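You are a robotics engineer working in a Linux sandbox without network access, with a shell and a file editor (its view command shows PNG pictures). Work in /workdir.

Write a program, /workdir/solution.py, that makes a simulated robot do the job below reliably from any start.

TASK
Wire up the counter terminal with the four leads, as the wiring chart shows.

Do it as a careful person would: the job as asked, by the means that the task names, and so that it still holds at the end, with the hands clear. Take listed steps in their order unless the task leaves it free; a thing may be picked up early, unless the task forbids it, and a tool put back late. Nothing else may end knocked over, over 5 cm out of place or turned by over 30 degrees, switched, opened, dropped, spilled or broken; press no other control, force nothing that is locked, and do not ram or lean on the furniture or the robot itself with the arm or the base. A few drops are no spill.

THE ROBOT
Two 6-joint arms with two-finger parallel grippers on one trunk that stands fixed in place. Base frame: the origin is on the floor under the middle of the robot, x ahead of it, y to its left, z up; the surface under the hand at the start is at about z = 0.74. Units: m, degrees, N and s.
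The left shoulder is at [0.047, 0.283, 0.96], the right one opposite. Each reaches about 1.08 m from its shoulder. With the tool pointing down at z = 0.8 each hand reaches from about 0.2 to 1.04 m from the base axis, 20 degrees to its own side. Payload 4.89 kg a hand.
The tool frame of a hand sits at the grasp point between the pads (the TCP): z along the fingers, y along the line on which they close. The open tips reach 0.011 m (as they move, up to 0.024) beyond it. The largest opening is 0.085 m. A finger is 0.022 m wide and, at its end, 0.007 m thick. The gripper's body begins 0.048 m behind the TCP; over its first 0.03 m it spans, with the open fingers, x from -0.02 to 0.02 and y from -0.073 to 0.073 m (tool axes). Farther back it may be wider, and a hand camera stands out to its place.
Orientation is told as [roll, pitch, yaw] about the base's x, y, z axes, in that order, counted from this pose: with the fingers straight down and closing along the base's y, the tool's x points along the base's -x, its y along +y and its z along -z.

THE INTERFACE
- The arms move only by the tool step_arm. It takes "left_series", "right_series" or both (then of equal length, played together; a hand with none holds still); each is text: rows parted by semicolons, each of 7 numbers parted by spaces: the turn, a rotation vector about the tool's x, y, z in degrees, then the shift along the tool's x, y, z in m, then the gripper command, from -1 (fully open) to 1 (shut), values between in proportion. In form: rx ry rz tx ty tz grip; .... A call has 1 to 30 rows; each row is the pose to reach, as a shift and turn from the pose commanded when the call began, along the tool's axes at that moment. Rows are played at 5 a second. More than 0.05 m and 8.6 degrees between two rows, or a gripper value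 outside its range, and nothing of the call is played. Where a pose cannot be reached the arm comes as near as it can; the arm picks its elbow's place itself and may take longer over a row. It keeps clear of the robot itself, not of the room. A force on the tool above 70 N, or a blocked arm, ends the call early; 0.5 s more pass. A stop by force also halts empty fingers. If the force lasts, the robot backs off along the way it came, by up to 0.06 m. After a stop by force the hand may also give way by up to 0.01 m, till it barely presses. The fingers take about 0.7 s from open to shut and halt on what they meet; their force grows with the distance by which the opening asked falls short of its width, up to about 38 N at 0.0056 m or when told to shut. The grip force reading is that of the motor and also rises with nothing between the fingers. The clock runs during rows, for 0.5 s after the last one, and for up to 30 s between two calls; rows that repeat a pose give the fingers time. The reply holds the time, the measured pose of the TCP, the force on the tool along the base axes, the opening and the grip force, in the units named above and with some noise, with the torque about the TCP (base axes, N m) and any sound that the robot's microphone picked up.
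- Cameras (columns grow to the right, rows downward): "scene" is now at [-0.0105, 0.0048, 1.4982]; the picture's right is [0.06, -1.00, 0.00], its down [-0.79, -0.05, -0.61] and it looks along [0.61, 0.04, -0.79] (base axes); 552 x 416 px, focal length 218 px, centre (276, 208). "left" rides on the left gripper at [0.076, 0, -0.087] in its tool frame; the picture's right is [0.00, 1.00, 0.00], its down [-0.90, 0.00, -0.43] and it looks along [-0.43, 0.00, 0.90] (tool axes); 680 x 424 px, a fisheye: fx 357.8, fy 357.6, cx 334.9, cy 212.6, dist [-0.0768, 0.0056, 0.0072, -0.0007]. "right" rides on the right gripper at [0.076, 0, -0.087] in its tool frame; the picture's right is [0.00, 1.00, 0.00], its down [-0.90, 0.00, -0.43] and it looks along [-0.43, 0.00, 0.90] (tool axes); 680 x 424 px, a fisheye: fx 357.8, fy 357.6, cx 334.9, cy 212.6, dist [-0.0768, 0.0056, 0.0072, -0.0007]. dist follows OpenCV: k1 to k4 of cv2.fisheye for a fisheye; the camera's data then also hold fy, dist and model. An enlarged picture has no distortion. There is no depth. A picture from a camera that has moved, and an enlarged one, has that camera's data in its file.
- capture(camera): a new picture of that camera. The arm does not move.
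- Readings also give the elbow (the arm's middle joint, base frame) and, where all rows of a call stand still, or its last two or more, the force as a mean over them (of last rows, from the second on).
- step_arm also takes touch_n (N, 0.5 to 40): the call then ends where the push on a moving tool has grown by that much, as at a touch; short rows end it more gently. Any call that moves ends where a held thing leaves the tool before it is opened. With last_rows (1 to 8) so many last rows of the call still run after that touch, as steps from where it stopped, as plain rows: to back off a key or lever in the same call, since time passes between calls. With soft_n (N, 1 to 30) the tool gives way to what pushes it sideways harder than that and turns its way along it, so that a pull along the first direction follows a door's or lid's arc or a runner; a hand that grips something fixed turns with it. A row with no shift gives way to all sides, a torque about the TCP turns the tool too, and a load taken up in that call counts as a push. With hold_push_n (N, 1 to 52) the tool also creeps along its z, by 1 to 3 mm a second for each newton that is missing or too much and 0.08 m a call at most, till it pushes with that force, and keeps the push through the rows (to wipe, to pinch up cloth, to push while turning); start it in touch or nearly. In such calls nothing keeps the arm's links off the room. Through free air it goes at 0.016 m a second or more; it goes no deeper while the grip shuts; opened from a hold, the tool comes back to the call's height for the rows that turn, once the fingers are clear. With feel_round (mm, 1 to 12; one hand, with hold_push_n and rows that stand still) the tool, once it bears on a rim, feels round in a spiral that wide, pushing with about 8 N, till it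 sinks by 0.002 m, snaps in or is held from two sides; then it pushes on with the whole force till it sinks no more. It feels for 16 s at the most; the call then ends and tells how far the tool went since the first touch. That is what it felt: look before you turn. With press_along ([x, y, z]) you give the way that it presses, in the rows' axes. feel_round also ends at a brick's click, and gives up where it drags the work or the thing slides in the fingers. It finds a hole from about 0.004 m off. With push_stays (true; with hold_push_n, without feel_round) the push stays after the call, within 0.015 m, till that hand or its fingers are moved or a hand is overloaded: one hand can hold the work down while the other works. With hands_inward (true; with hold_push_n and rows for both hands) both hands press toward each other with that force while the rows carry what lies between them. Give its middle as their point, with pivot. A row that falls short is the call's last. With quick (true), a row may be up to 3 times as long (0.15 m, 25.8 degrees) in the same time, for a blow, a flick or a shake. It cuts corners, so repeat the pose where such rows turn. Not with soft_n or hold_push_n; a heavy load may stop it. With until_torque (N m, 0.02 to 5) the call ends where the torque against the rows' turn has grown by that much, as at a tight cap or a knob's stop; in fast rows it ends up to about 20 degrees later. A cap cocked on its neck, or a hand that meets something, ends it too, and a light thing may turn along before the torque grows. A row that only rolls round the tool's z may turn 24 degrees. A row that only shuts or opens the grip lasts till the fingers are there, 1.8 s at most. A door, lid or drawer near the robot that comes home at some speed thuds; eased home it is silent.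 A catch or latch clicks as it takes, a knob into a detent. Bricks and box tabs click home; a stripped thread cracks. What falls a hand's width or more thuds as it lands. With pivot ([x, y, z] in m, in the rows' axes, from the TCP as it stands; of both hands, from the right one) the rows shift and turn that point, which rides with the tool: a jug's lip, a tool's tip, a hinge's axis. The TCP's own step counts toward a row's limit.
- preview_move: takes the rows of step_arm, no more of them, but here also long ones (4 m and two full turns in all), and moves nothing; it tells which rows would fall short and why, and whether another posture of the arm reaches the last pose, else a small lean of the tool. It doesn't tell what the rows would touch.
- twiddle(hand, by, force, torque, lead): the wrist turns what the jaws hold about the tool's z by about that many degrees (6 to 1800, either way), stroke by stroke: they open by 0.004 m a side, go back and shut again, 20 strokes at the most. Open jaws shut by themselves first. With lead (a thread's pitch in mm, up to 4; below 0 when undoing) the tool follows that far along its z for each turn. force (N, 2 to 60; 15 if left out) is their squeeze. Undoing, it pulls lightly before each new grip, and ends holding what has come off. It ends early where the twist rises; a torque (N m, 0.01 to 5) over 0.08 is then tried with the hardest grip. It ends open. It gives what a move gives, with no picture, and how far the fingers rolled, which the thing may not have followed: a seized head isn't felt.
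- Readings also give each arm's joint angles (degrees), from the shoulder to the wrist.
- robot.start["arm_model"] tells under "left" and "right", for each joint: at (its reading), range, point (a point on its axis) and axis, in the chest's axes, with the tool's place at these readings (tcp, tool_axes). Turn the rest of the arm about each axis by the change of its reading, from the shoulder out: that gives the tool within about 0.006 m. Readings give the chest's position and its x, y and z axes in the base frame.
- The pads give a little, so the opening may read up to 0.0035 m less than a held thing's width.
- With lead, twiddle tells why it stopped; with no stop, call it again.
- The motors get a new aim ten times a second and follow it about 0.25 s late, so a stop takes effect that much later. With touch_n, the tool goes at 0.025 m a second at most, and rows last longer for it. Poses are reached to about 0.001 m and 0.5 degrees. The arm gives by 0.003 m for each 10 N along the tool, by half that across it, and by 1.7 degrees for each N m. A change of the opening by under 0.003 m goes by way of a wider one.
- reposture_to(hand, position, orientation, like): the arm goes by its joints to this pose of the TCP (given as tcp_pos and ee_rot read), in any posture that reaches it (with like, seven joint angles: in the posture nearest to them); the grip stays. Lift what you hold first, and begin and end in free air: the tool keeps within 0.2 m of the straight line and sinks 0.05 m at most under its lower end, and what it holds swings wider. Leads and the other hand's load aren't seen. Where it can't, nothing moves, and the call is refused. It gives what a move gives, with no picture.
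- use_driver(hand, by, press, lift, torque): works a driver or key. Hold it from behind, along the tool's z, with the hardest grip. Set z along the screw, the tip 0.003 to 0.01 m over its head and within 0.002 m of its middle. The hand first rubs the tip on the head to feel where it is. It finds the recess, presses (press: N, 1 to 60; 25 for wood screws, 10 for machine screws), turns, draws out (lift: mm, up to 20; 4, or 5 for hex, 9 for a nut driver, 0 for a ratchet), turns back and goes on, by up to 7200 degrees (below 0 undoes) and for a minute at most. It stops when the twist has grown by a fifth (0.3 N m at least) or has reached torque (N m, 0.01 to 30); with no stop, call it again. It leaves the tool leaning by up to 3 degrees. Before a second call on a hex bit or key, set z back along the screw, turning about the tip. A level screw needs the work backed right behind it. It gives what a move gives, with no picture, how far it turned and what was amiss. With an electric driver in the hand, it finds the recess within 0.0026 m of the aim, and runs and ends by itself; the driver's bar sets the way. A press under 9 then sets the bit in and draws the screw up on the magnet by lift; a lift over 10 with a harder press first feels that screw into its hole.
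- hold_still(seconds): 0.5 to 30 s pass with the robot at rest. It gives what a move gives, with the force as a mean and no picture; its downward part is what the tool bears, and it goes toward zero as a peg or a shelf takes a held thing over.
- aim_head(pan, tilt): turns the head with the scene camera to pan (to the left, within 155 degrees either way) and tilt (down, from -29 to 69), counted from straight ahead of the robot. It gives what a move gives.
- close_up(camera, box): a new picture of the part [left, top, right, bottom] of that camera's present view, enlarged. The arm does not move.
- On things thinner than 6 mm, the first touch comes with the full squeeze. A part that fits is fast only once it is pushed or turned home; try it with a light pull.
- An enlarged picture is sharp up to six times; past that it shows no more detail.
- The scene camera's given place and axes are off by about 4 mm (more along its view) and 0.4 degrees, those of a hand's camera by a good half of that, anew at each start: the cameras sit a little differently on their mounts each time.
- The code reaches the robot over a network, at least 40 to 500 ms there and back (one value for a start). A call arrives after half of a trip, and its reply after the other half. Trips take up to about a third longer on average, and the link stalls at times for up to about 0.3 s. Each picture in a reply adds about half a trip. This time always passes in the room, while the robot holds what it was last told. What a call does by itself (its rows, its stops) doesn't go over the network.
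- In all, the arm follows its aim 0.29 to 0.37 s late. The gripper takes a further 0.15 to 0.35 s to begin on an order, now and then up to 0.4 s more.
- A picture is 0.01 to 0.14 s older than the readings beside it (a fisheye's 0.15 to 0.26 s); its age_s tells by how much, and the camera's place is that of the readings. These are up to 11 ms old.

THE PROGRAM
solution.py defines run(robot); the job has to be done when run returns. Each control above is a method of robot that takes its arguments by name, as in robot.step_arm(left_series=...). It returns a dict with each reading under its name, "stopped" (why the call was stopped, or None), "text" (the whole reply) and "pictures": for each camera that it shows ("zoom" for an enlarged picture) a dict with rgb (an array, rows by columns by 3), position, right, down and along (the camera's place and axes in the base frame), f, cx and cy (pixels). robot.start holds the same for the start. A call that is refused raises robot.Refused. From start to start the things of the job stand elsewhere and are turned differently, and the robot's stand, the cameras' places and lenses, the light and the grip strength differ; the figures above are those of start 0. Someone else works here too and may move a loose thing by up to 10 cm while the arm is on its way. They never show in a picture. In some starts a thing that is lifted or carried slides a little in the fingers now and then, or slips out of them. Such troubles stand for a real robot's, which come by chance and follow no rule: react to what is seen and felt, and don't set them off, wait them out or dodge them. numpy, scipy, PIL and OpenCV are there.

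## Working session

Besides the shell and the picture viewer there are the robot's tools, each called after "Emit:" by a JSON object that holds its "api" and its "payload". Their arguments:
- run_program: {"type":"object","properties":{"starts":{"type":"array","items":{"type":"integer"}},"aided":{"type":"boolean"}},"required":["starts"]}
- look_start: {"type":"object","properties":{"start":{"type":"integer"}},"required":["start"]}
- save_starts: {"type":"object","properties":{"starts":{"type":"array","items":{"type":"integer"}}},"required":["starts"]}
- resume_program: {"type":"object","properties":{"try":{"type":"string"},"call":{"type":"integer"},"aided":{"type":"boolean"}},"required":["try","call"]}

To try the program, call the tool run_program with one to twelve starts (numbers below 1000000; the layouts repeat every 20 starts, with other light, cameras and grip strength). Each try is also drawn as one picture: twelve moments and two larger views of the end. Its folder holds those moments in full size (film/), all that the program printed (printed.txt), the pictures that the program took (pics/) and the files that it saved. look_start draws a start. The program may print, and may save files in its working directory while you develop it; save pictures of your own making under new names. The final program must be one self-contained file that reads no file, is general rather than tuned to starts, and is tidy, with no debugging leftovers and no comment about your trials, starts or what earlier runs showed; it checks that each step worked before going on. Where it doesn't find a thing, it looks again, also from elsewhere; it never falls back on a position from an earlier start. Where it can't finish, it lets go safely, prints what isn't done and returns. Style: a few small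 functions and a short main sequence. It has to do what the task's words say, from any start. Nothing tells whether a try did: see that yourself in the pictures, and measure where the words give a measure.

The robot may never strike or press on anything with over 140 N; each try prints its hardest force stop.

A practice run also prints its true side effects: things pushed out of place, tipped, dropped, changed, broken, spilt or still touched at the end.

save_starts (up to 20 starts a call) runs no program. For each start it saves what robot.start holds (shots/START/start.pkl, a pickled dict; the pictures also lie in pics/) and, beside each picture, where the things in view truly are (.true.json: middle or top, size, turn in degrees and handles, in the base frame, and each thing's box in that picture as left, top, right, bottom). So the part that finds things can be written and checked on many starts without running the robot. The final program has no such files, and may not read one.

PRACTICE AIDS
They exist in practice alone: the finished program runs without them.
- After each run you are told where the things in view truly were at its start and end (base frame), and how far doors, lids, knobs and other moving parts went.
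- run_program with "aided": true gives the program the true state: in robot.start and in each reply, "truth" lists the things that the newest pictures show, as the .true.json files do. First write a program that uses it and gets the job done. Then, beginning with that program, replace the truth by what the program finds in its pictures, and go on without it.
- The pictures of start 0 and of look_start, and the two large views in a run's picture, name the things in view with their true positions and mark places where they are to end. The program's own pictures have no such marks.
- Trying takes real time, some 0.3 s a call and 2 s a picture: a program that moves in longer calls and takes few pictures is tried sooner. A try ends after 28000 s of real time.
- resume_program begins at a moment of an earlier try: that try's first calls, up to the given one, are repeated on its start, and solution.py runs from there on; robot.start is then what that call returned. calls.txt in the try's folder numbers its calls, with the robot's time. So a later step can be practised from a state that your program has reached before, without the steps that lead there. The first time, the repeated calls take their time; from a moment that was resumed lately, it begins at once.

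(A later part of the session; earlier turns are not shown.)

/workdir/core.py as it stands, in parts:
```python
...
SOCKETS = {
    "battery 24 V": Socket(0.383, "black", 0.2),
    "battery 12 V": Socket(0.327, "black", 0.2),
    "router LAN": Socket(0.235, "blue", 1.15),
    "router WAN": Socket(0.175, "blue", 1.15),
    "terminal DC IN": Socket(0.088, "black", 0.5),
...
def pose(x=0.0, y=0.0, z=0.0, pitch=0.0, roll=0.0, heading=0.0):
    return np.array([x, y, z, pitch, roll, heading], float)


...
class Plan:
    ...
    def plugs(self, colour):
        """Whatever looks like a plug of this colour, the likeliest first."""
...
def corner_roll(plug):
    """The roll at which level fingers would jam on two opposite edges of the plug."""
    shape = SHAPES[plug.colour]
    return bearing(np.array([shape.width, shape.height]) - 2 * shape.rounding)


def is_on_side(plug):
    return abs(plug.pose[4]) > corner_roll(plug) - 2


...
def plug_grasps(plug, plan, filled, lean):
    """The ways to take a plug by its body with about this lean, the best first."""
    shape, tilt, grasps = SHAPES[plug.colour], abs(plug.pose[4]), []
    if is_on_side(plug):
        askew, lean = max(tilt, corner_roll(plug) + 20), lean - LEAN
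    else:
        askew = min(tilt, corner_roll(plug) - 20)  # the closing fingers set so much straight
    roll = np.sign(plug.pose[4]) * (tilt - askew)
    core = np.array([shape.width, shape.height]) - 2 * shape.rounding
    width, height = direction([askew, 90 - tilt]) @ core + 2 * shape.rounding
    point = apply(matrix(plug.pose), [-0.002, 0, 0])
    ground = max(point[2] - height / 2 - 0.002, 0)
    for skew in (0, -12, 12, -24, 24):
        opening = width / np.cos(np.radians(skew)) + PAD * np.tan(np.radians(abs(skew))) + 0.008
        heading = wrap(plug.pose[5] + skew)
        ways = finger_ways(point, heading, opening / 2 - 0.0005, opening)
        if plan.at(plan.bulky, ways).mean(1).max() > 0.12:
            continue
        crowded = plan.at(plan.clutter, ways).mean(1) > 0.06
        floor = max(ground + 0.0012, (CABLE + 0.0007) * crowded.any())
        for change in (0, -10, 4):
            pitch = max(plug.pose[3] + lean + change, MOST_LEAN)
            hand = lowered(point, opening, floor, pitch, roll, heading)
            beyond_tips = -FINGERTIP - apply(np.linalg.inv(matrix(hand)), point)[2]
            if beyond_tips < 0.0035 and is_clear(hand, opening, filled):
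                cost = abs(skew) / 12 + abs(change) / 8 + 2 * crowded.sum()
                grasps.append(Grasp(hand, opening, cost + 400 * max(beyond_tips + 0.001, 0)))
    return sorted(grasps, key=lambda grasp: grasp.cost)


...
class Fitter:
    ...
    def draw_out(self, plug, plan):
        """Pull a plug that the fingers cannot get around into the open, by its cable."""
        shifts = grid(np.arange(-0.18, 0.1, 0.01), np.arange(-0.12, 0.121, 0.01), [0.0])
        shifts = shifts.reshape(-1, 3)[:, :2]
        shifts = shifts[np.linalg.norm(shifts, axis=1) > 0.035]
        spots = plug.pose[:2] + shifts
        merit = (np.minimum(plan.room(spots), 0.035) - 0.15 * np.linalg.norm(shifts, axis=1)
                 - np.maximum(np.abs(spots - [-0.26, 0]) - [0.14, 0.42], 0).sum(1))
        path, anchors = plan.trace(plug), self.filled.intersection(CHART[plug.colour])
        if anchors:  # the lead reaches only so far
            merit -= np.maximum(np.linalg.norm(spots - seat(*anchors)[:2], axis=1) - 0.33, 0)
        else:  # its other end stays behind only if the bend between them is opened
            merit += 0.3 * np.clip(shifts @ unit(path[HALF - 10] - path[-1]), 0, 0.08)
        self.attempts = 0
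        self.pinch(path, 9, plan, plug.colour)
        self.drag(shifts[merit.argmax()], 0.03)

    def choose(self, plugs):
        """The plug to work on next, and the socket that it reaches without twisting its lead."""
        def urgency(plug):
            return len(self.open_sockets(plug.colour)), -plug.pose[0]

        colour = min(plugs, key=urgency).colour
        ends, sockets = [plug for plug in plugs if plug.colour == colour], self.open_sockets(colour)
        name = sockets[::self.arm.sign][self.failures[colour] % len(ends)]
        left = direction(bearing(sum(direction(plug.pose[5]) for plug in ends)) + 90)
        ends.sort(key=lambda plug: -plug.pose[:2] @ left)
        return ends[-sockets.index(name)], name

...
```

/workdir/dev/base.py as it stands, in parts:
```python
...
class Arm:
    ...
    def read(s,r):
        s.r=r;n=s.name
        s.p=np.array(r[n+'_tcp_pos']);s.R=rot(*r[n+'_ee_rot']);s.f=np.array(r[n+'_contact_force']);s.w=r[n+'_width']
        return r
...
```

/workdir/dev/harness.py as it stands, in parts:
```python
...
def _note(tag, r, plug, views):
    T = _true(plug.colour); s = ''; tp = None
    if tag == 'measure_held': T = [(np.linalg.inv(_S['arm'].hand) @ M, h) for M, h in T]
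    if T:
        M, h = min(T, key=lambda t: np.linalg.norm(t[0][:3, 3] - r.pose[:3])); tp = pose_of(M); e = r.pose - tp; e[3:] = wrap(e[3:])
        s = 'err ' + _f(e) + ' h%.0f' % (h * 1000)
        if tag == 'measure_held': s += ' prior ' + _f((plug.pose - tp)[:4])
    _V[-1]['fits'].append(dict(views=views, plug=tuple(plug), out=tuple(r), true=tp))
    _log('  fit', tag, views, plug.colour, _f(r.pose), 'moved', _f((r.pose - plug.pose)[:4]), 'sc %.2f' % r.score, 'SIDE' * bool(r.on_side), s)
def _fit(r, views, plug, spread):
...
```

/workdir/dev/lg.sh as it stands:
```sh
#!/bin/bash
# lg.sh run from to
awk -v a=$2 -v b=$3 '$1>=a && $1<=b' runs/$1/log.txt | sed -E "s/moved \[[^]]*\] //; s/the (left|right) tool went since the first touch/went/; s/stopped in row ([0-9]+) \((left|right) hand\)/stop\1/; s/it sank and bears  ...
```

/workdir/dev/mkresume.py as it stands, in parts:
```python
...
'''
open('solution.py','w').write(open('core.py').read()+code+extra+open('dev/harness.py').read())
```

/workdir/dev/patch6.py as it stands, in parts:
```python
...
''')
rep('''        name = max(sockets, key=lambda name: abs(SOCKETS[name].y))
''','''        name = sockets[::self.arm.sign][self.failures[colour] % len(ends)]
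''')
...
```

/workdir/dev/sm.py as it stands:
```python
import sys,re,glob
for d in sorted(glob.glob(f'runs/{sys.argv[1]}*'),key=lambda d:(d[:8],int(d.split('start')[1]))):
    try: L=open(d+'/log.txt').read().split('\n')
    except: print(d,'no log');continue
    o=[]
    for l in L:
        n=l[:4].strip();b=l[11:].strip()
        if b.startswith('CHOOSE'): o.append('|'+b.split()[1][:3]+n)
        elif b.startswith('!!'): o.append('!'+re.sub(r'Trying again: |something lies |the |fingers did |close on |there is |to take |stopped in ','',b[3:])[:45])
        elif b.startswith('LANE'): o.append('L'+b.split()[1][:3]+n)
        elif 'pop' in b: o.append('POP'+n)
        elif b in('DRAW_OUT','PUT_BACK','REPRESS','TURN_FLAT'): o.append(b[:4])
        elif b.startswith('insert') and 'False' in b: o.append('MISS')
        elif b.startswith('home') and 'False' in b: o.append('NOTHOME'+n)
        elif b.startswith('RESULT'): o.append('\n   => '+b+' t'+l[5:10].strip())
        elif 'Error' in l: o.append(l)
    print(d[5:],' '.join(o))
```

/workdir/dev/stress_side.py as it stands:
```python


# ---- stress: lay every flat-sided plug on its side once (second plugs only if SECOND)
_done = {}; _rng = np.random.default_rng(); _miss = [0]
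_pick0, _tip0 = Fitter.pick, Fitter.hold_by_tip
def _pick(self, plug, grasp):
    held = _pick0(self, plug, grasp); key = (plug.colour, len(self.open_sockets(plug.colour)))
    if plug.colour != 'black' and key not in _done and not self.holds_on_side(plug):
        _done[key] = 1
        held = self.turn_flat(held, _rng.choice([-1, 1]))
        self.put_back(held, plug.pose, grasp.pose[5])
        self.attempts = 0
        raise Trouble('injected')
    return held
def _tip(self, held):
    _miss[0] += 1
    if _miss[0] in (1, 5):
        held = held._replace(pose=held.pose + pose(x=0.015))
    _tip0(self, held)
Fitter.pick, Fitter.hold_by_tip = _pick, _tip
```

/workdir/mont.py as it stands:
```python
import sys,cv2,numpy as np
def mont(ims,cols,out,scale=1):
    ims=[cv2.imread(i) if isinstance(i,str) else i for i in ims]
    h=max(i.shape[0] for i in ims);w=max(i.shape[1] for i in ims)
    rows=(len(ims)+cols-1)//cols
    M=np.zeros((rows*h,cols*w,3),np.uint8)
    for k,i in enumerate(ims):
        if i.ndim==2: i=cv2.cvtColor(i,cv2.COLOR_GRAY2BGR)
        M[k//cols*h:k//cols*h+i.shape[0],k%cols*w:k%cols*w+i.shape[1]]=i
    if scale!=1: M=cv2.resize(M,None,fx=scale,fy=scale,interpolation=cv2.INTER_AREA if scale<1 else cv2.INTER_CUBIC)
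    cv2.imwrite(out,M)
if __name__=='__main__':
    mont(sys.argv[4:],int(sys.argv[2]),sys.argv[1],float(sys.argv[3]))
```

View /workdir/v/a.png

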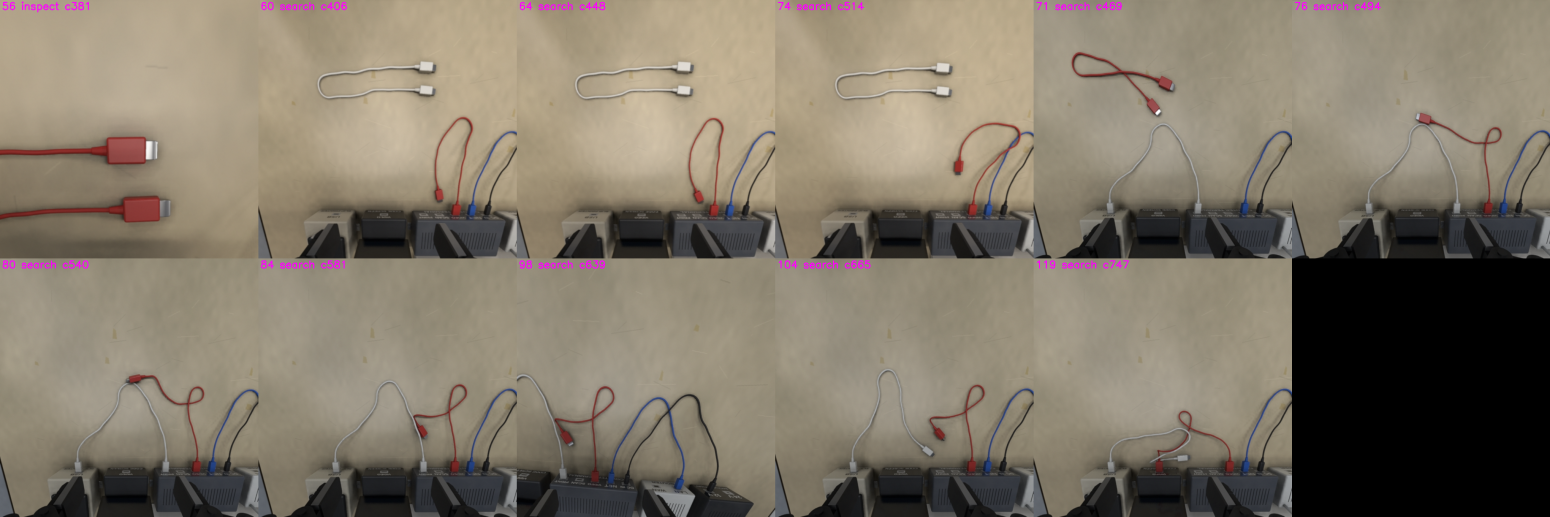

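```bash
cd /workdir && python3 - <<'E'
s=open('core.py').read()
def rep(a,b,n=1):
    global s
    assert s.count(a)==n,(a,s.count(a))
    s=s.replace(a,b)
rep('''        name = sockets[::self.arm.sign][self.failures[colour] % len(ends)]
''','''        name = max(sockets, key=lambda name: abs(SOCKETS[name].y))
''')
rep('''        """The plug to work on next, and the socket that it reaches without twisting its lead."""
''','''        """The plug to work on next and its socket, the outer socket of a lead first.

        It is the end that gets there without twisting the lead, unless that keeps giving trouble.
        """
''')
rep('return ends[-sockets.index(name)], name','return ends[(sockets.index(name) + self.failures[colour] // 3) % len(ends)], name')
open('core.py','w').write(s)
h=open('dev/harness.py').read()
h=h.replace("'SIDE' * bool(r.on_side)","'SIDE' * bool(is_on_side(r))")
open('dev/harness.py','w').write(h)
E
python3 dev/mkresume.py 020_start222615 right
```

```text
(no output)
```

Emit:
{"api": "resume_program", "payload": {"try": "019_start222615", "call": 255, "aided": true}}

```text
start 222615: the program ran to its end; ended at 979 s after 172 calls; force stops 0; side effects: none; picture: runs/023_start222615/film.png
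truly, at the start (base frame, m): black power lead middle [0.587, 0.261, 0.742]; black power plug middle [0.601, 0.119, 0.746], turned -165.0 degrees; black power plug middle [0.648, 0.132, 0.746], turned -165.0 degrees; blue network lead middle [0.741, 0.391, 0.742]; blue network plug middle [0.676, 0.273, 0.747], turned 162.0 degrees; blue network plug middle [0.722, 0.258, 0.747], turned 162.0 degrees; red video lead middle [0.722, -0.191, 0.742]; red video plug middle [0.761, -0.064, 0.746], turned -28.0 degrees; red video plug middle [0.803, -0.086, 0.746], turned -28.0 degrees; white printer lead middle [0.729, -0.054, 0.743]; white printer plug middle [0.711, 0.077, 0.746], turned 21.0 degrees; white printer plug middle [0.756, 0.095, 0.746], turned 21.0 degrees
truly, at the end (base frame, m): black power lead middle [0.686, 0.307, 0.761]; black power plug middle [0.813, 0.188, 0.781], turned -90.0 degrees; black power plug middle [0.813, 0.427, 0.781], turned -90.0 degrees; blue network lead middle [0.692, 0.24, 0.76]; blue network plug middle [0.815, 0.144, 0.781], turned -90.0 degrees; blue network plug middle [0.815, 0.335, 0.781], turned -90.0 degrees; red video lead middle [0.706, 0.002, 0.764]; red video plug middle [0.813, -0.1, 0.781], turned -91.0 degrees; red video plug middle [0.813, 0.1, 0.781], turned -90.0 degrees; white printer lead middle [0.686, -0.094, 0.758]; white printer plug middle [0.813, 0.012, 0.781], turned -89.0 degrees; white printer plug middle [0.813, -0.235, 0.781], turned -91.0 degrees; camera head middle [0.545, -0.735, 0.764], turned -90.0 degrees
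```

```bash
cd /workdir && python3 dev/sm.py 023; dev/lg.sh 023_start222615 20 200 150 | grep -E "locate|dragged|DRAW|!!|insert"; python3 dev/mkresume.py 022_start512 right
```

```text
023_start222615 NOTHOME3 NOTHOME5 |red22 DRAW |red40 DRAW |red56 DRAW |red73 !beside red plug. |red87 !beside red plug. |red100 DRAW |red116 |red142 
   => RESULT 8 real 290 cpu 22 t978
 24 652 DRAW_OUT
 37 681 dragged (array([-0.1, -0. ]), 0.03)
 42 692 DRAW_OUT
 53 718 dragged (array([0.1, 0.1]), 0.03)
 58 728 DRAW_OUT
 70 756 dragged (array([-0.1, 0. ]), 0.03)
 79 773 fit locate [15, 16] red [-395.5 -98.2 6.8 5 -1.4 57.5] sc 0.88 err [0.8 -1.3 -0.6 -1 -1.4 -0.5] h17
 83 783 !! Trying again: something lies beside the red plug.
 93 804 fit locate [18, 19] red [-395.9 -98.9 7.1 5.6 -0.7 57.1] sc 0.87 err [1.3 -1 -0.4 -0.4 -0.7 0.1] h17
 96 812 !! Trying again: something lies beside the red plug.
 102 826 DRAW_OUT
 113 852 dragged (array([0.1, 0. ]), 0.03)
 122 867 fit locate [23, 24] red [-383.3 -105.6 5.6 -0.2 0.4 20.6] sc 0.90 err [0.4 -0.9 -0 -0.2 0.4 0.6] h12
 135 901 insert screen VIDEO True [0.7 -0.2 1.7 3.9 -0.5 -0]
 149 926 fit locate [28, 29] red [-320.9 -51.6 5 -0.4 0.6 117.9] sc 0.91 err [0.9 0.3 -0.6 -0.4 0.6 -0.1] h12
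 164 961 insert terminal VIDEO True [0.7 -0 2 3.8 -0.4 -0.2]
```

Emit:
{"api": "resume_program", "payload": {"try": "022_start512", "call": 466, "aided": true}}

```text
start 512: the program ran to its end; ended at 1220 s after 150 calls; force stops 0; side effects: none; picture: runs/024_start512/film.png
truly, at the start (base frame, m): black power lead middle [0.54, 0.327, 0.743]; black power plug middle [0.499, 0.185, 0.746], turned 170.0 degrees; black power plug middle [0.538, 0.192, 0.746], turned 169.0 degrees; blue network lead middle [0.607, 0.264, 0.742]; blue network plug middle [0.622, 0.132, 0.747], turned -167.0 degrees; blue network plug middle [0.669, 0.144, 0.747], turned -162.0 degrees; red video lead middle [0.589, -0.083, 0.742]; red video plug middle [0.562, 0.047, 0.746], turned 2.0 degrees; red video plug middle [0.61, 0.048, 0.746], turned 1.0 degrees; white printer lead middle [0.502, -0.148, 0.742]; white printer plug middle [0.476, -0.002, 0.746], turned 1.0 degrees; white printer plug middle [0.524, -0.002, 0.746], turned 1.0 degrees
truly, at the end (base frame, m): black power lead middle [0.586, 0.308, 0.761]; black power plug middle [0.713, 0.188, 0.781], turned -91.0 degrees; black power plug middle [0.713, 0.427, 0.781], turned -90.0 degrees; blue network lead middle [0.593, 0.238, 0.758]; blue network plug middle [0.715, 0.144, 0.78], turned -90.0 degrees; blue network plug middle [0.715, 0.335, 0.781], turned -90.0 degrees; red video lead middle [0.594, 0.0, 0.759]; red video plug middle [0.713, 0.1, 0.78], turned -89.0 degrees; red video plug middle [0.713, -0.099, 0.782], turned -90.0 degrees; white printer lead middle [0.582, -0.111, 0.76]; white printer plug middle [0.713, 0.012, 0.781], turned -90.0 degrees; white printer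 plug middle [0.713, -0.235, 0.781], turned -91.0 degrees; camera head middle [0.445, -0.735, 0.764], turned -90.0 degrees; parcel guide middle [0.585, -0.735, 0.749], turned -90.0 degrees
```

```bash
cd /workdir && python3 dev/sm.py 024; dev/lg.sh 024_start512 20 200 170 | grep -E "locate|grasp|held|shut|dragged|DRAW|!!|insert" | head -20; cat core.py dev/stress_side.py dev/harness.py > solution.py
```

```text
024_start512 NOTHOME5 NOTHOME7 NOTHOME9 |red22 PUT_ |red47 TURN |whi94 |whi121 
   => RESULT 8 real 303 cpu 25 t1220
 25 969 grasp 15 ([-123 -54.3 26.9 -20 0 16.5], 0.028, 0.0)
 28 973 fit locate [9, 10] red [-114 -52 10.6 -0.5 37.1 16.6] sc 0.86 SIDE err [-0.6 -0.4 -0.2 -0.5 37.1 0.6] h22
 29 973 grasp 15 ([-116.9 -50.1 27.6 -0.5 -8.9 16.6], 0.029, 0.0)
 35 987 shut 0.0222 [-116.3 -49.4 27.9 -0.5 -8.7 16.3]
 38 992 fit measure_held [11] red [0.9 -0.2 -14.1 -14.9 0 0] sc 0.29 err [-0.6 0.1 3.1 -15.6 0.1 0.8] h24 prior [-0.2 0.3 -0.5 -0.8]
 40 995 fit measure_held [12] red [-0.3 -0.2 -11 -17.9 0 0] sc 0.28 err [-1.5 0.7 6.4 -19.1 -4.1 16.3] h36 prior [-0.3 0.7 3.3 -16.2]
 50 1014 grasp 15 ([-120.7 -55.4 27 -27 0 13], 0.028, 0.0)
 53 1018 fit locate [14, 15] red [-109 -52.8 10.7 -0.1 35.8 13.5] sc 0.86 SIDE err [-0.5 -0.2 -0.1 -0.1 35.8 0.5] h21
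 54 1018 grasp 15 ([-113.9 -50.6 29.1 -7.1 -10.2 13.5], 0.029, 0.0)
 57 1029 shut 0.0121 [-114.3 -50.5 30.9 -7 -10.4 13.5]
 69 1056 shut 0.0043 [-209.3 -64.3 144.6 -60.1 40.7 -95.5]
 73 1066 shut 0.0202 [-185.5 -110.1 137.5 -50.1 41.3 125.6]
 80 1084 fit measure_held [16] red [4.5 -0.2 -20.2 17.2 0 0] sc 0.47 err [0.8 -0.2 -1.5 -2.6 -0.5 -0.7] h12 prior [0.3 0 -0.8 0.2]
 87 1098 insert screen VIDEO True [1.9 0.7 1.3 2.5 -1 -0.2]
 97 1111 grasp 15 ([-311.3 -107.8 27.1 -20 0 84.8], 0.025, 0.0)
 100 1117 fit locate [19, 20] white [-309.8 -98.5 5.4 0.4 -0 85] sc 0.87 err [-0.1 0 -0.4 0.4 -0 0] h12
 101 1117 grasp 15 ([-310.7 -108.2 27 -19.6 0 85], 0.025, 0.0)
 105 1128 shut 0.0168 [-310 -107.4 27.1 -19.4 -0.2 85]
 108 1134 fit measure_held [21] white [1.3 -0.5 -21.8 15.4 0 -0] sc 0.46 err [-0.6 -0.5 1.5 -4.3 -0.1 0.1] h12 prior [-0.8 -0 -0.2 0.1]
 114 1150 insert printer USB True [0.1 -0.7 3.7 2.6 0.1 0]
```

```bash
cd /workdir && grep " search " runs/023_start222615/log.txt | awk '{printf "%s ", $4}'; python3 dev/vw.py 7 0.33 023_start222615 8n 10n 12n 14n 17n 20n 22n 9 11 13 15 16 21 23
```

```text
8 10 12 14 17 20 22 27 
```

View /workdir/v/a.png

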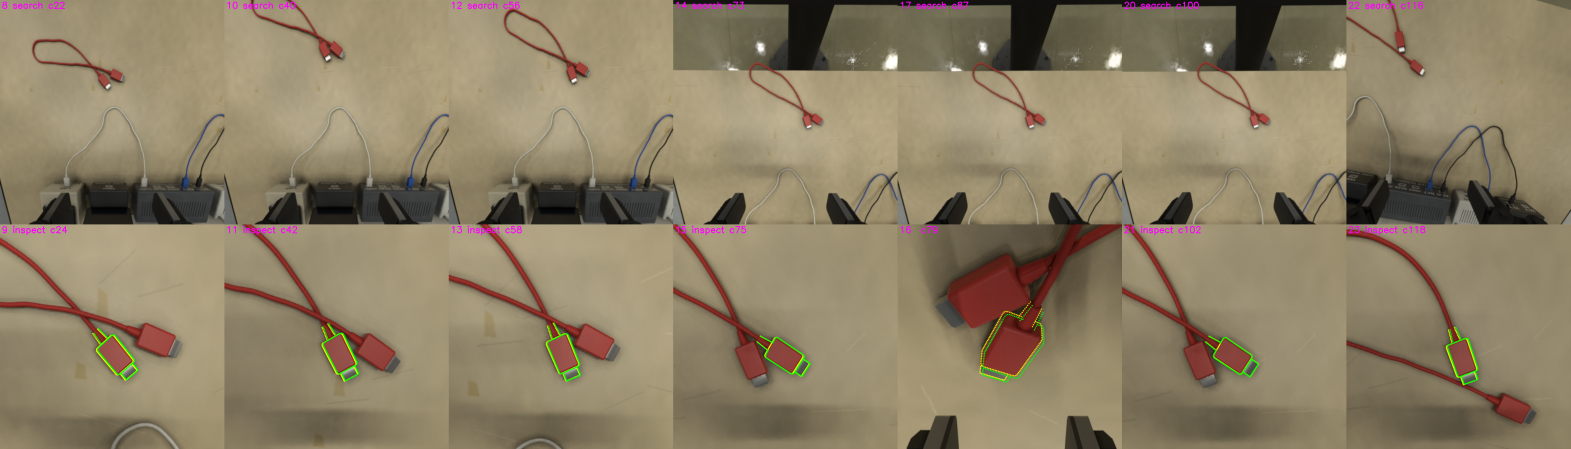

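```bash
cd /workdir && python3 - <<'E'
s=open('core.py').read()
def rep(a,b,n=1):
    global s
    assert s.count(a)==n,(a,s.count(a))
    s=s.replace(a,b)
rep('corner_roll(plug) + 20','corner_roll(plug) + 28')
rep('''        """Pull a plug that the fingers cannot get around into the open, by its cable."""
''','''        """Pull a plug that the fingers cannot get around into the open, by its cable.

        Two ends that lie together are taken in turn, since the lower one drags the upper along.
        """
        ends = [plug] + [other for other in plan.plugs(plug.colour)
                         if 0.012 < np.linalg.norm(other.pose[:2] - plug.pose[:2]) < 0.045]
        plug = ends[self.failures[plug.colour] % len(ends)]
''')
rep('np.abs(spots - [-0.26, 0]) - [0.14, 0.42]','np.abs(spots - [-0.245, 0]) - [0.125, 0.42]')
open('core.py','w').write(s)
E
cp core.py dev/core_v7.py; cat core.py dev/stress_side.py dev/harness.py > solution.py
```

```text
(no output)
```

Emit:
{"api": "run_program", "payload": {"starts": [530,535,527,532,534,537], "aided": true}}

```text
start 530: the program ran to its end; ended at 1321 s after 575 calls; force stops 0; side effects: none; picture: runs/025_start530/film.png
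truly, at the start (base frame, m): black power lead middle [0.546, 0.076, 0.742]; black power plug middle [0.548, -0.067, 0.746], turned -169.0 degrees; black power plug middle [0.595, -0.058, 0.746], turned -169.0 degrees; blue network lead middle [0.804, 0.137, 0.742]; blue network plug middle [0.772, 0.015, 0.747], turned 162.0 degrees; blue network plug middle [0.817, 0.0, 0.747], turned 162.0 degrees; red video lead middle [0.644, -0.329, 0.745]; red video plug middle [0.696, -0.206, 0.746], turned -35.0 degrees; red video plug middle [0.735, -0.234, 0.746], turned -34.0 degrees; white printer lead middle [0.609, -0.32, 0.742]; white printer plug middle [0.534, -0.193, 0.746], turned 17.0 degrees; white printer plug middle [0.579, -0.174, 0.746], turned 21.0 degrees
truly, at the end (base frame, m): black power lead middle [0.687, 0.108, 0.761]; black power plug middle [0.813, -0.012, 0.781], turned -90.0 degrees; black power plug middle [0.813, 0.227, 0.781], turned -90.0 degrees; blue network lead middle [0.709, 0.04, 0.762]; blue network plug middle [0.815, 0.135, 0.78], turned -90.0 degrees; blue network plug middle [0.815, -0.056, 0.781], turned -90.0 degrees; red video lead middle [0.693, -0.2, 0.761]; red video plug middle [0.813, -0.1, 0.781], turned -90.0 degrees; red video plug middle [0.813, -0.3, 0.781], turned -90.0 degrees; white printer lead middle [0.682, -0.311, 0.761]; white printer plug middle [0.813, -0.188, 0.781], turned -90.0 degrees; white printer plug middle [0.813, -0.435, 0.78], turned -90.0 degrees

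start 535: the program ran to its end; ended at 1362 s after 637 calls; force stops 0; side effects: none; picture: runs/025_start535/film.png
truly, at the start (base frame, m): black power lead middle [0.587, 0.261, 0.742]; black power plug middle [0.601, 0.119, 0.746], turned -165.0 degrees; black power plug middle [0.648, 0.132, 0.746], turned -165.0 degrees; blue network lead middle [0.741, 0.391, 0.742]; blue network plug middle [0.676, 0.274, 0.747], turned 162.0 degrees; blue network plug middle [0.722, 0.258, 0.747], turned 162.0 degrees; red video lead middle [0.722, -0.19, 0.742]; red video plug middle [0.761, -0.064, 0.746], turned -28.0 degrees; red video plug middle [0.803, -0.086, 0.746], turned -28.0 degrees; white printer lead middle [0.729, -0.054, 0.743]; white printer plug middle [0.711, 0.078, 0.746], turned 21.0 degrees; white printer plug middle [0.756, 0.095, 0.746], turned 21.0 degrees
truly, at the end (base frame, m): black power lead middle [0.686, 0.308, 0.76]; black power plug middle [0.813, 0.188, 0.781], turned -90.0 degrees; black power plug middle [0.813, 0.427, 0.781], turned -90.0 degrees; blue network lead middle [0.707, 0.239, 0.761]; blue network plug middle [0.815, 0.335, 0.78], turned -89.0 degrees; blue network plug middle [0.815, 0.144, 0.781], turned -90.0 degrees; red video lead middle [0.707, 0.0, 0.765]; red video plug middle [0.813, -0.099, 0.781], turned -91.0 degrees; red video plug middle [0.813, 0.1, 0.781], turned -89.0 degrees; white printer lead middle [0.691, -0.105, 0.76]; white printer plug middle [0.813, 0.012, 0.781], turned -90.0 degrees; white printer plug middle [0.813, -0.235, 0.781], turned -90.0 degrees; camera head middle [0.545, -0.735, 0.764], turned -90.0 degrees

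start 527: the program ran to its end; ended at 1168 s after 547 calls; force stops 0; side effects: none; picture: runs/025_start527/film.png
truly, at the start (base frame, m): black power lead middle [0.438, 0.132, 0.742]; black power plug middle [0.489, -0.001, 0.746], turned -149.0 degrees; black power plug middle [0.531, 0.024, 0.746], turned -149.0 degrees; blue network lead middle [0.573, 0.207, 0.742]; blue network plug middle [0.591, 0.074, 0.747], turned -162.0 degrees; blue network plug middle [0.637, 0.089, 0.747], turned -162.0 degrees; red video lead middle [0.535, -0.282, 0.742]; red video plug middle [0.555, -0.15, 0.746], turned -19.0 degrees; red video plug middle [0.601, -0.166, 0.746], turned -19.0 degrees; white printer lead middle [0.411, -0.285, 0.742]; white printer plug middle [0.432, -0.139, 0.746], turned -17.0 degrees; white printer plug middle [0.478, -0.153, 0.746], turned -17.0 degrees; wiring chart middle [0.937, -0.029, 0.873], turned -87.0 degrees
truly, at the end (base frame, m): black power lead middle [0.587, 0.108, 0.761]; black power plug middle [0.713, -0.012, 0.781], turned -90.0 degrees; black power plug middle [0.713, 0.227, 0.781], turned -90.0 degrees; blue network lead middle [0.608, 0.039, 0.761]; blue network plug middle [0.715, 0.135, 0.78], turned -89.0 degrees; blue network plug middle [0.715, -0.056, 0.781], turned -90.0 degrees; red video lead middle [0.593, -0.2, 0.761]; red video plug middle [0.713, -0.1, 0.781], turned -90.0 degrees; red video plug middle [0.713, -0.3, 0.78], turned -90.0 degrees; white printer lead middle [0.582, -0.31, 0.761]; white printer plug middle [0.713, -0.188, 0.781], turned -90.0 degrees; white printer plug middle [0.713, -0.435, 0.78], turned -90.0 degrees

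start 532: the program ran to its end; ended at 1319 s after 584 calls; force stops 0; side effects: none; picture: runs/025_start532/film.png
truly, at the start (base frame, m): black power lead middle [0.54, 0.327, 0.743]; black power plug middle [0.499, 0.184, 0.746], turned 170.0 degrees; black power plug middle [0.538, 0.192, 0.746], turned 169.0 degrees; blue network lead middle [0.607, 0.264, 0.742]; blue network plug middle [0.622, 0.132, 0.747], turned -167.0 degrees; blue network plug middle [0.669, 0.144, 0.747], turned -162.0 degrees; red video lead middle [0.589, -0.083, 0.742]; red video plug middle [0.562, 0.047, 0.746], turned 1.0 degrees; red video plug middle [0.61, 0.048, 0.746], turned 1.0 degrees; white printer lead middle [0.502, -0.148, 0.742]; white printer plug middle [0.476, -0.003, 0.746], turned 1.0 degrees; white printer plug middle [0.524, -0.002, 0.746], turned 1.0 degrees; wiring chart middle [0.948, 0.214, 0.873], turned -88.0 degrees
truly, at the end (base frame, m): black power lead middle [0.586, 0.308, 0.761]; black power plug middle [0.713, 0.189, 0.781], turned -91.0 degrees; black power plug middle [0.713, 0.427, 0.781], turned -89.0 degrees; blue network lead middle [0.608, 0.24, 0.762]; blue network plug middle [0.715, 0.335, 0.78], turned -90.0 degrees; blue network plug middle [0.715, 0.144, 0.781], turned -91.0 degrees; red video lead middle [0.592, -0.002, 0.762]; red video plug middle [0.713, 0.099, 0.781], turned -88.0 degrees; red video plug middle [0.713, -0.1, 0.781], turned -90.0 degrees; white printer lead middle [0.582, -0.11, 0.762]; white printer plug middle [0.713, 0.012, 0.782], turned -90.0 degrees; white printer plug middle [0.713, -0.235, 0.78], turned -90.0 degrees; camera head middle [0.445, -0.735, 0.764],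 turned -90.0 degrees; parcel guide middle [0.585, -0.735, 0.749], turned -90.0 degrees

start 534: the program ran to its end; ended at 1411 s after 631 calls; force stops 0; side effects: none; picture: runs/025_start534/film.png
truly, at the start (base frame, m): black power lead middle [0.425, 0.225, 0.742]; black power plug middle [0.475, 0.091, 0.746], turned -150.0 degrees; black power plug middle [0.516, 0.115, 0.746], turned -150.0 degrees; blue network lead middle [0.688, 0.215, 0.742]; blue network plug middle [0.622, 0.107, 0.747], turned 146.0 degrees; blue network plug middle [0.662, 0.08, 0.747], turned 146.0 degrees; red video lead middle [0.603, -0.143, 0.743]; red video plug middle [0.651, -0.019, 0.746], turned -31.0 degrees; red video plug middle [0.692, -0.044, 0.746], turned -31.0 degrees; white printer lead middle [0.534, -0.204, 0.743]; white printer plug middle [0.443, -0.087, 0.746], turned 28.0 degrees; white printer plug middle [0.486, -0.064, 0.746], turned 28.0 degrees; wiring chart middle [0.942, 0.088, 0.873], turned -89.0 degrees
truly, at the end (base frame, m): black power lead middle [0.586, 0.208, 0.761]; black power plug middle [0.713, 0.088, 0.781], turned -90.0 degrees; black power plug middle [0.713, 0.327, 0.781], turned -90.0 degrees; blue network lead middle [0.609, 0.143, 0.762]; blue network plug middle [0.715, 0.235, 0.78], turned -90.0 degrees; blue network plug middle [0.715, 0.044, 0.78], turned -90.0 degrees; red video lead middle [0.593, -0.102, 0.759]; red video plug middle [0.713, -0.001, 0.78], turned -88.0 degrees; red video plug middle [0.713, -0.2, 0.78], turned -90.0 degrees; white printer lead middle [0.631, -0.21, 0.764]; white printer plug middle [0.713, -0.088, 0.781], turned -90.0 degrees; white printer plug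 middle [0.713, -0.335, 0.781], turned -91.0 degrees

start 537: the program ran to its end; ended at 1188 s after 560 calls; force stops 0; side effects: none; picture: runs/025_start537/film.png
truly, at the start (base frame, m): black power lead middle [0.533, 0.236, 0.744]; black power plug middle [0.43, 0.134, 0.746], turned 144.0 degrees; black power plug middle [0.471, 0.111, 0.746], turned 142.0 degrees; blue network lead middle [0.593, 0.275, 0.745]; blue network plug middle [0.641, 0.151, 0.747], turned -146.0 degrees; blue network plug middle [0.683, 0.173, 0.747], turned -149.0 degrees; red video lead middle [0.624, -0.134, 0.744]; red video plug middle [0.619, 0.002, 0.746], turned -17.0 degrees; red video plug middle [0.665, -0.012, 0.746], turned -17.0 degrees; white printer lead middle [0.589, -0.228, 0.742]; white printer plug middle [0.55, -0.086, 0.746], turned 6.0 degrees; white printer plug middle [0.597, -0.081, 0.746], turned 6.0 degrees; wiring chart middle [0.937, 0.043, 0.873], turned -86.0 degrees
truly, at the end (base frame, m): black power lead middle [0.644, 0.202, 0.775]; black power plug middle [0.713, 0.088, 0.781], turned -91.0 degrees; black power plug middle [0.713, 0.326, 0.781], turned -88.0 degrees; blue network lead middle [0.651, 0.158, 0.767]; blue network plug middle [0.715, 0.234, 0.78], turned -89.0 degrees; blue network plug middle [0.715, 0.044, 0.78], turned -91.0 degrees; red video lead middle [0.594, -0.108, 0.761]; red video plug middle [0.713, 0.0, 0.781], turned -90.0 degrees; red video plug middle [0.713, -0.2, 0.781], turned -90.0 degrees; white printer lead middle [0.582, -0.211, 0.761]; white printer plug middle [0.713, -0.088, 0.781], turned -90.0 degrees; white printer plug middle [0.713, -0.335, 0.781], turned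 -90.0 degrees
```

```bash
cd /workdir && python3 dev/sm.py 025 | sed 's/TURN PUT_ !injected./INJ/g'; grep -c "hardest press" runs/025*/log.txt; grep -h -E "thud|leant" runs/025*/log.txt | cut -c1-160 | head
```

```text
025_start527 Lbla32 Lbla45 Lwhi61 Lwhi76 |blu94 TURN !right hand missed blue plug. |blu128 |blu154 INJ |blu191 |bla217 |bla242 |red271 INJ |red310 |red338 INJ |red376 |whi401 TURN !left hand missed white plug. |whi434 |whi460 INJ |whi501 
   => RESULT 8 real 1235 cpu 78 t1168
025_start530 Lbla32 Lbla45 Lblu58 Lblu71 Lblu84 Lwhi101 Lwhi115 |blu131 TURN !right hand missed blue plug. |blu166 |blu192 INJ |blu230 |bla257 |bla282 |red309 INJ |red348 |red372 INJ |red408 |whi432 TURN !left hand missed white plug. |whi465 |whi489 INJ |whi529 
   => RESULT 8 real 1287 cpu 82 t1321
025_start532 Lbla33 Lbla48 Lblu61 Lblu77 Lwhi93 Lwhi108 |blu124 TURN !right hand missed blue plug. |blu158 |blu186 INJ |blu223 |bla250 MISS |bla286 |red314 INJ |red350 |red377 INJ |red413 |whi438 TURN !left hand missed white plug. |whi473 |whi498 INJ |whi537 
   => RESULT 8 real 1365 cpu 84 t1318
025_start534 Lbla32 Lbla45 Lblu59 Lblu75 Lwhi91 Lwhi106 Lwhi121 Lwhi135 |blu154 TURN !right hand missed blue plug. |blu190 |blu217 INJ |blu257 |bla286 |bla311 |red339 INJ |red377 |red405 INJ |red440 |whi464 TURN !left hand missed white plug. |whi500 TURN |whi544 INJ |whi584 
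   => RESULT 8 real 1425 cpu 86 t1411
025_start535 Lbla33 Lbla47 Lred63 Lred78 |blu94 TURN !right hand missed blue plug. |blu129 DRAW |blu146 DRAW |blu162 DRAW |blu178 DRAW |blu195 |blu222 INJ |blu261 |bla287 |bla314 |whi340 INJ |whi372 DRAW |whi388 TURN |whi431 TURN !left hand missed white plug. |whi463 |red490 INJ |red527 |red552 INJ |red590 
   => RESULT 8 real 1464 cpu 91 t1362
025_start537 Lbla32 Lbla46 Lwhi64 Lwhi79 Lred92 Lred106 |blu123 TURN !right hand missed blue plug. |blu158 |blu183 INJ |blu220 |bla247 |bla274 |red302 INJ |red338 |red362 INJ |red398 |whi422 TURN !left hand missed white plug. |whi455 |whi480 INJ |whi517 
   => RESULT 8 real 1304 cpu 81 t1188
runs/025_start527/log.txt:0
runs/025_start530/log.txt:0
runs/025_start532/log.txt:0
runs/025_start534/log.txt:0
runs/025_start535/log.txt:0
runs/025_start537/log.txt:0
```

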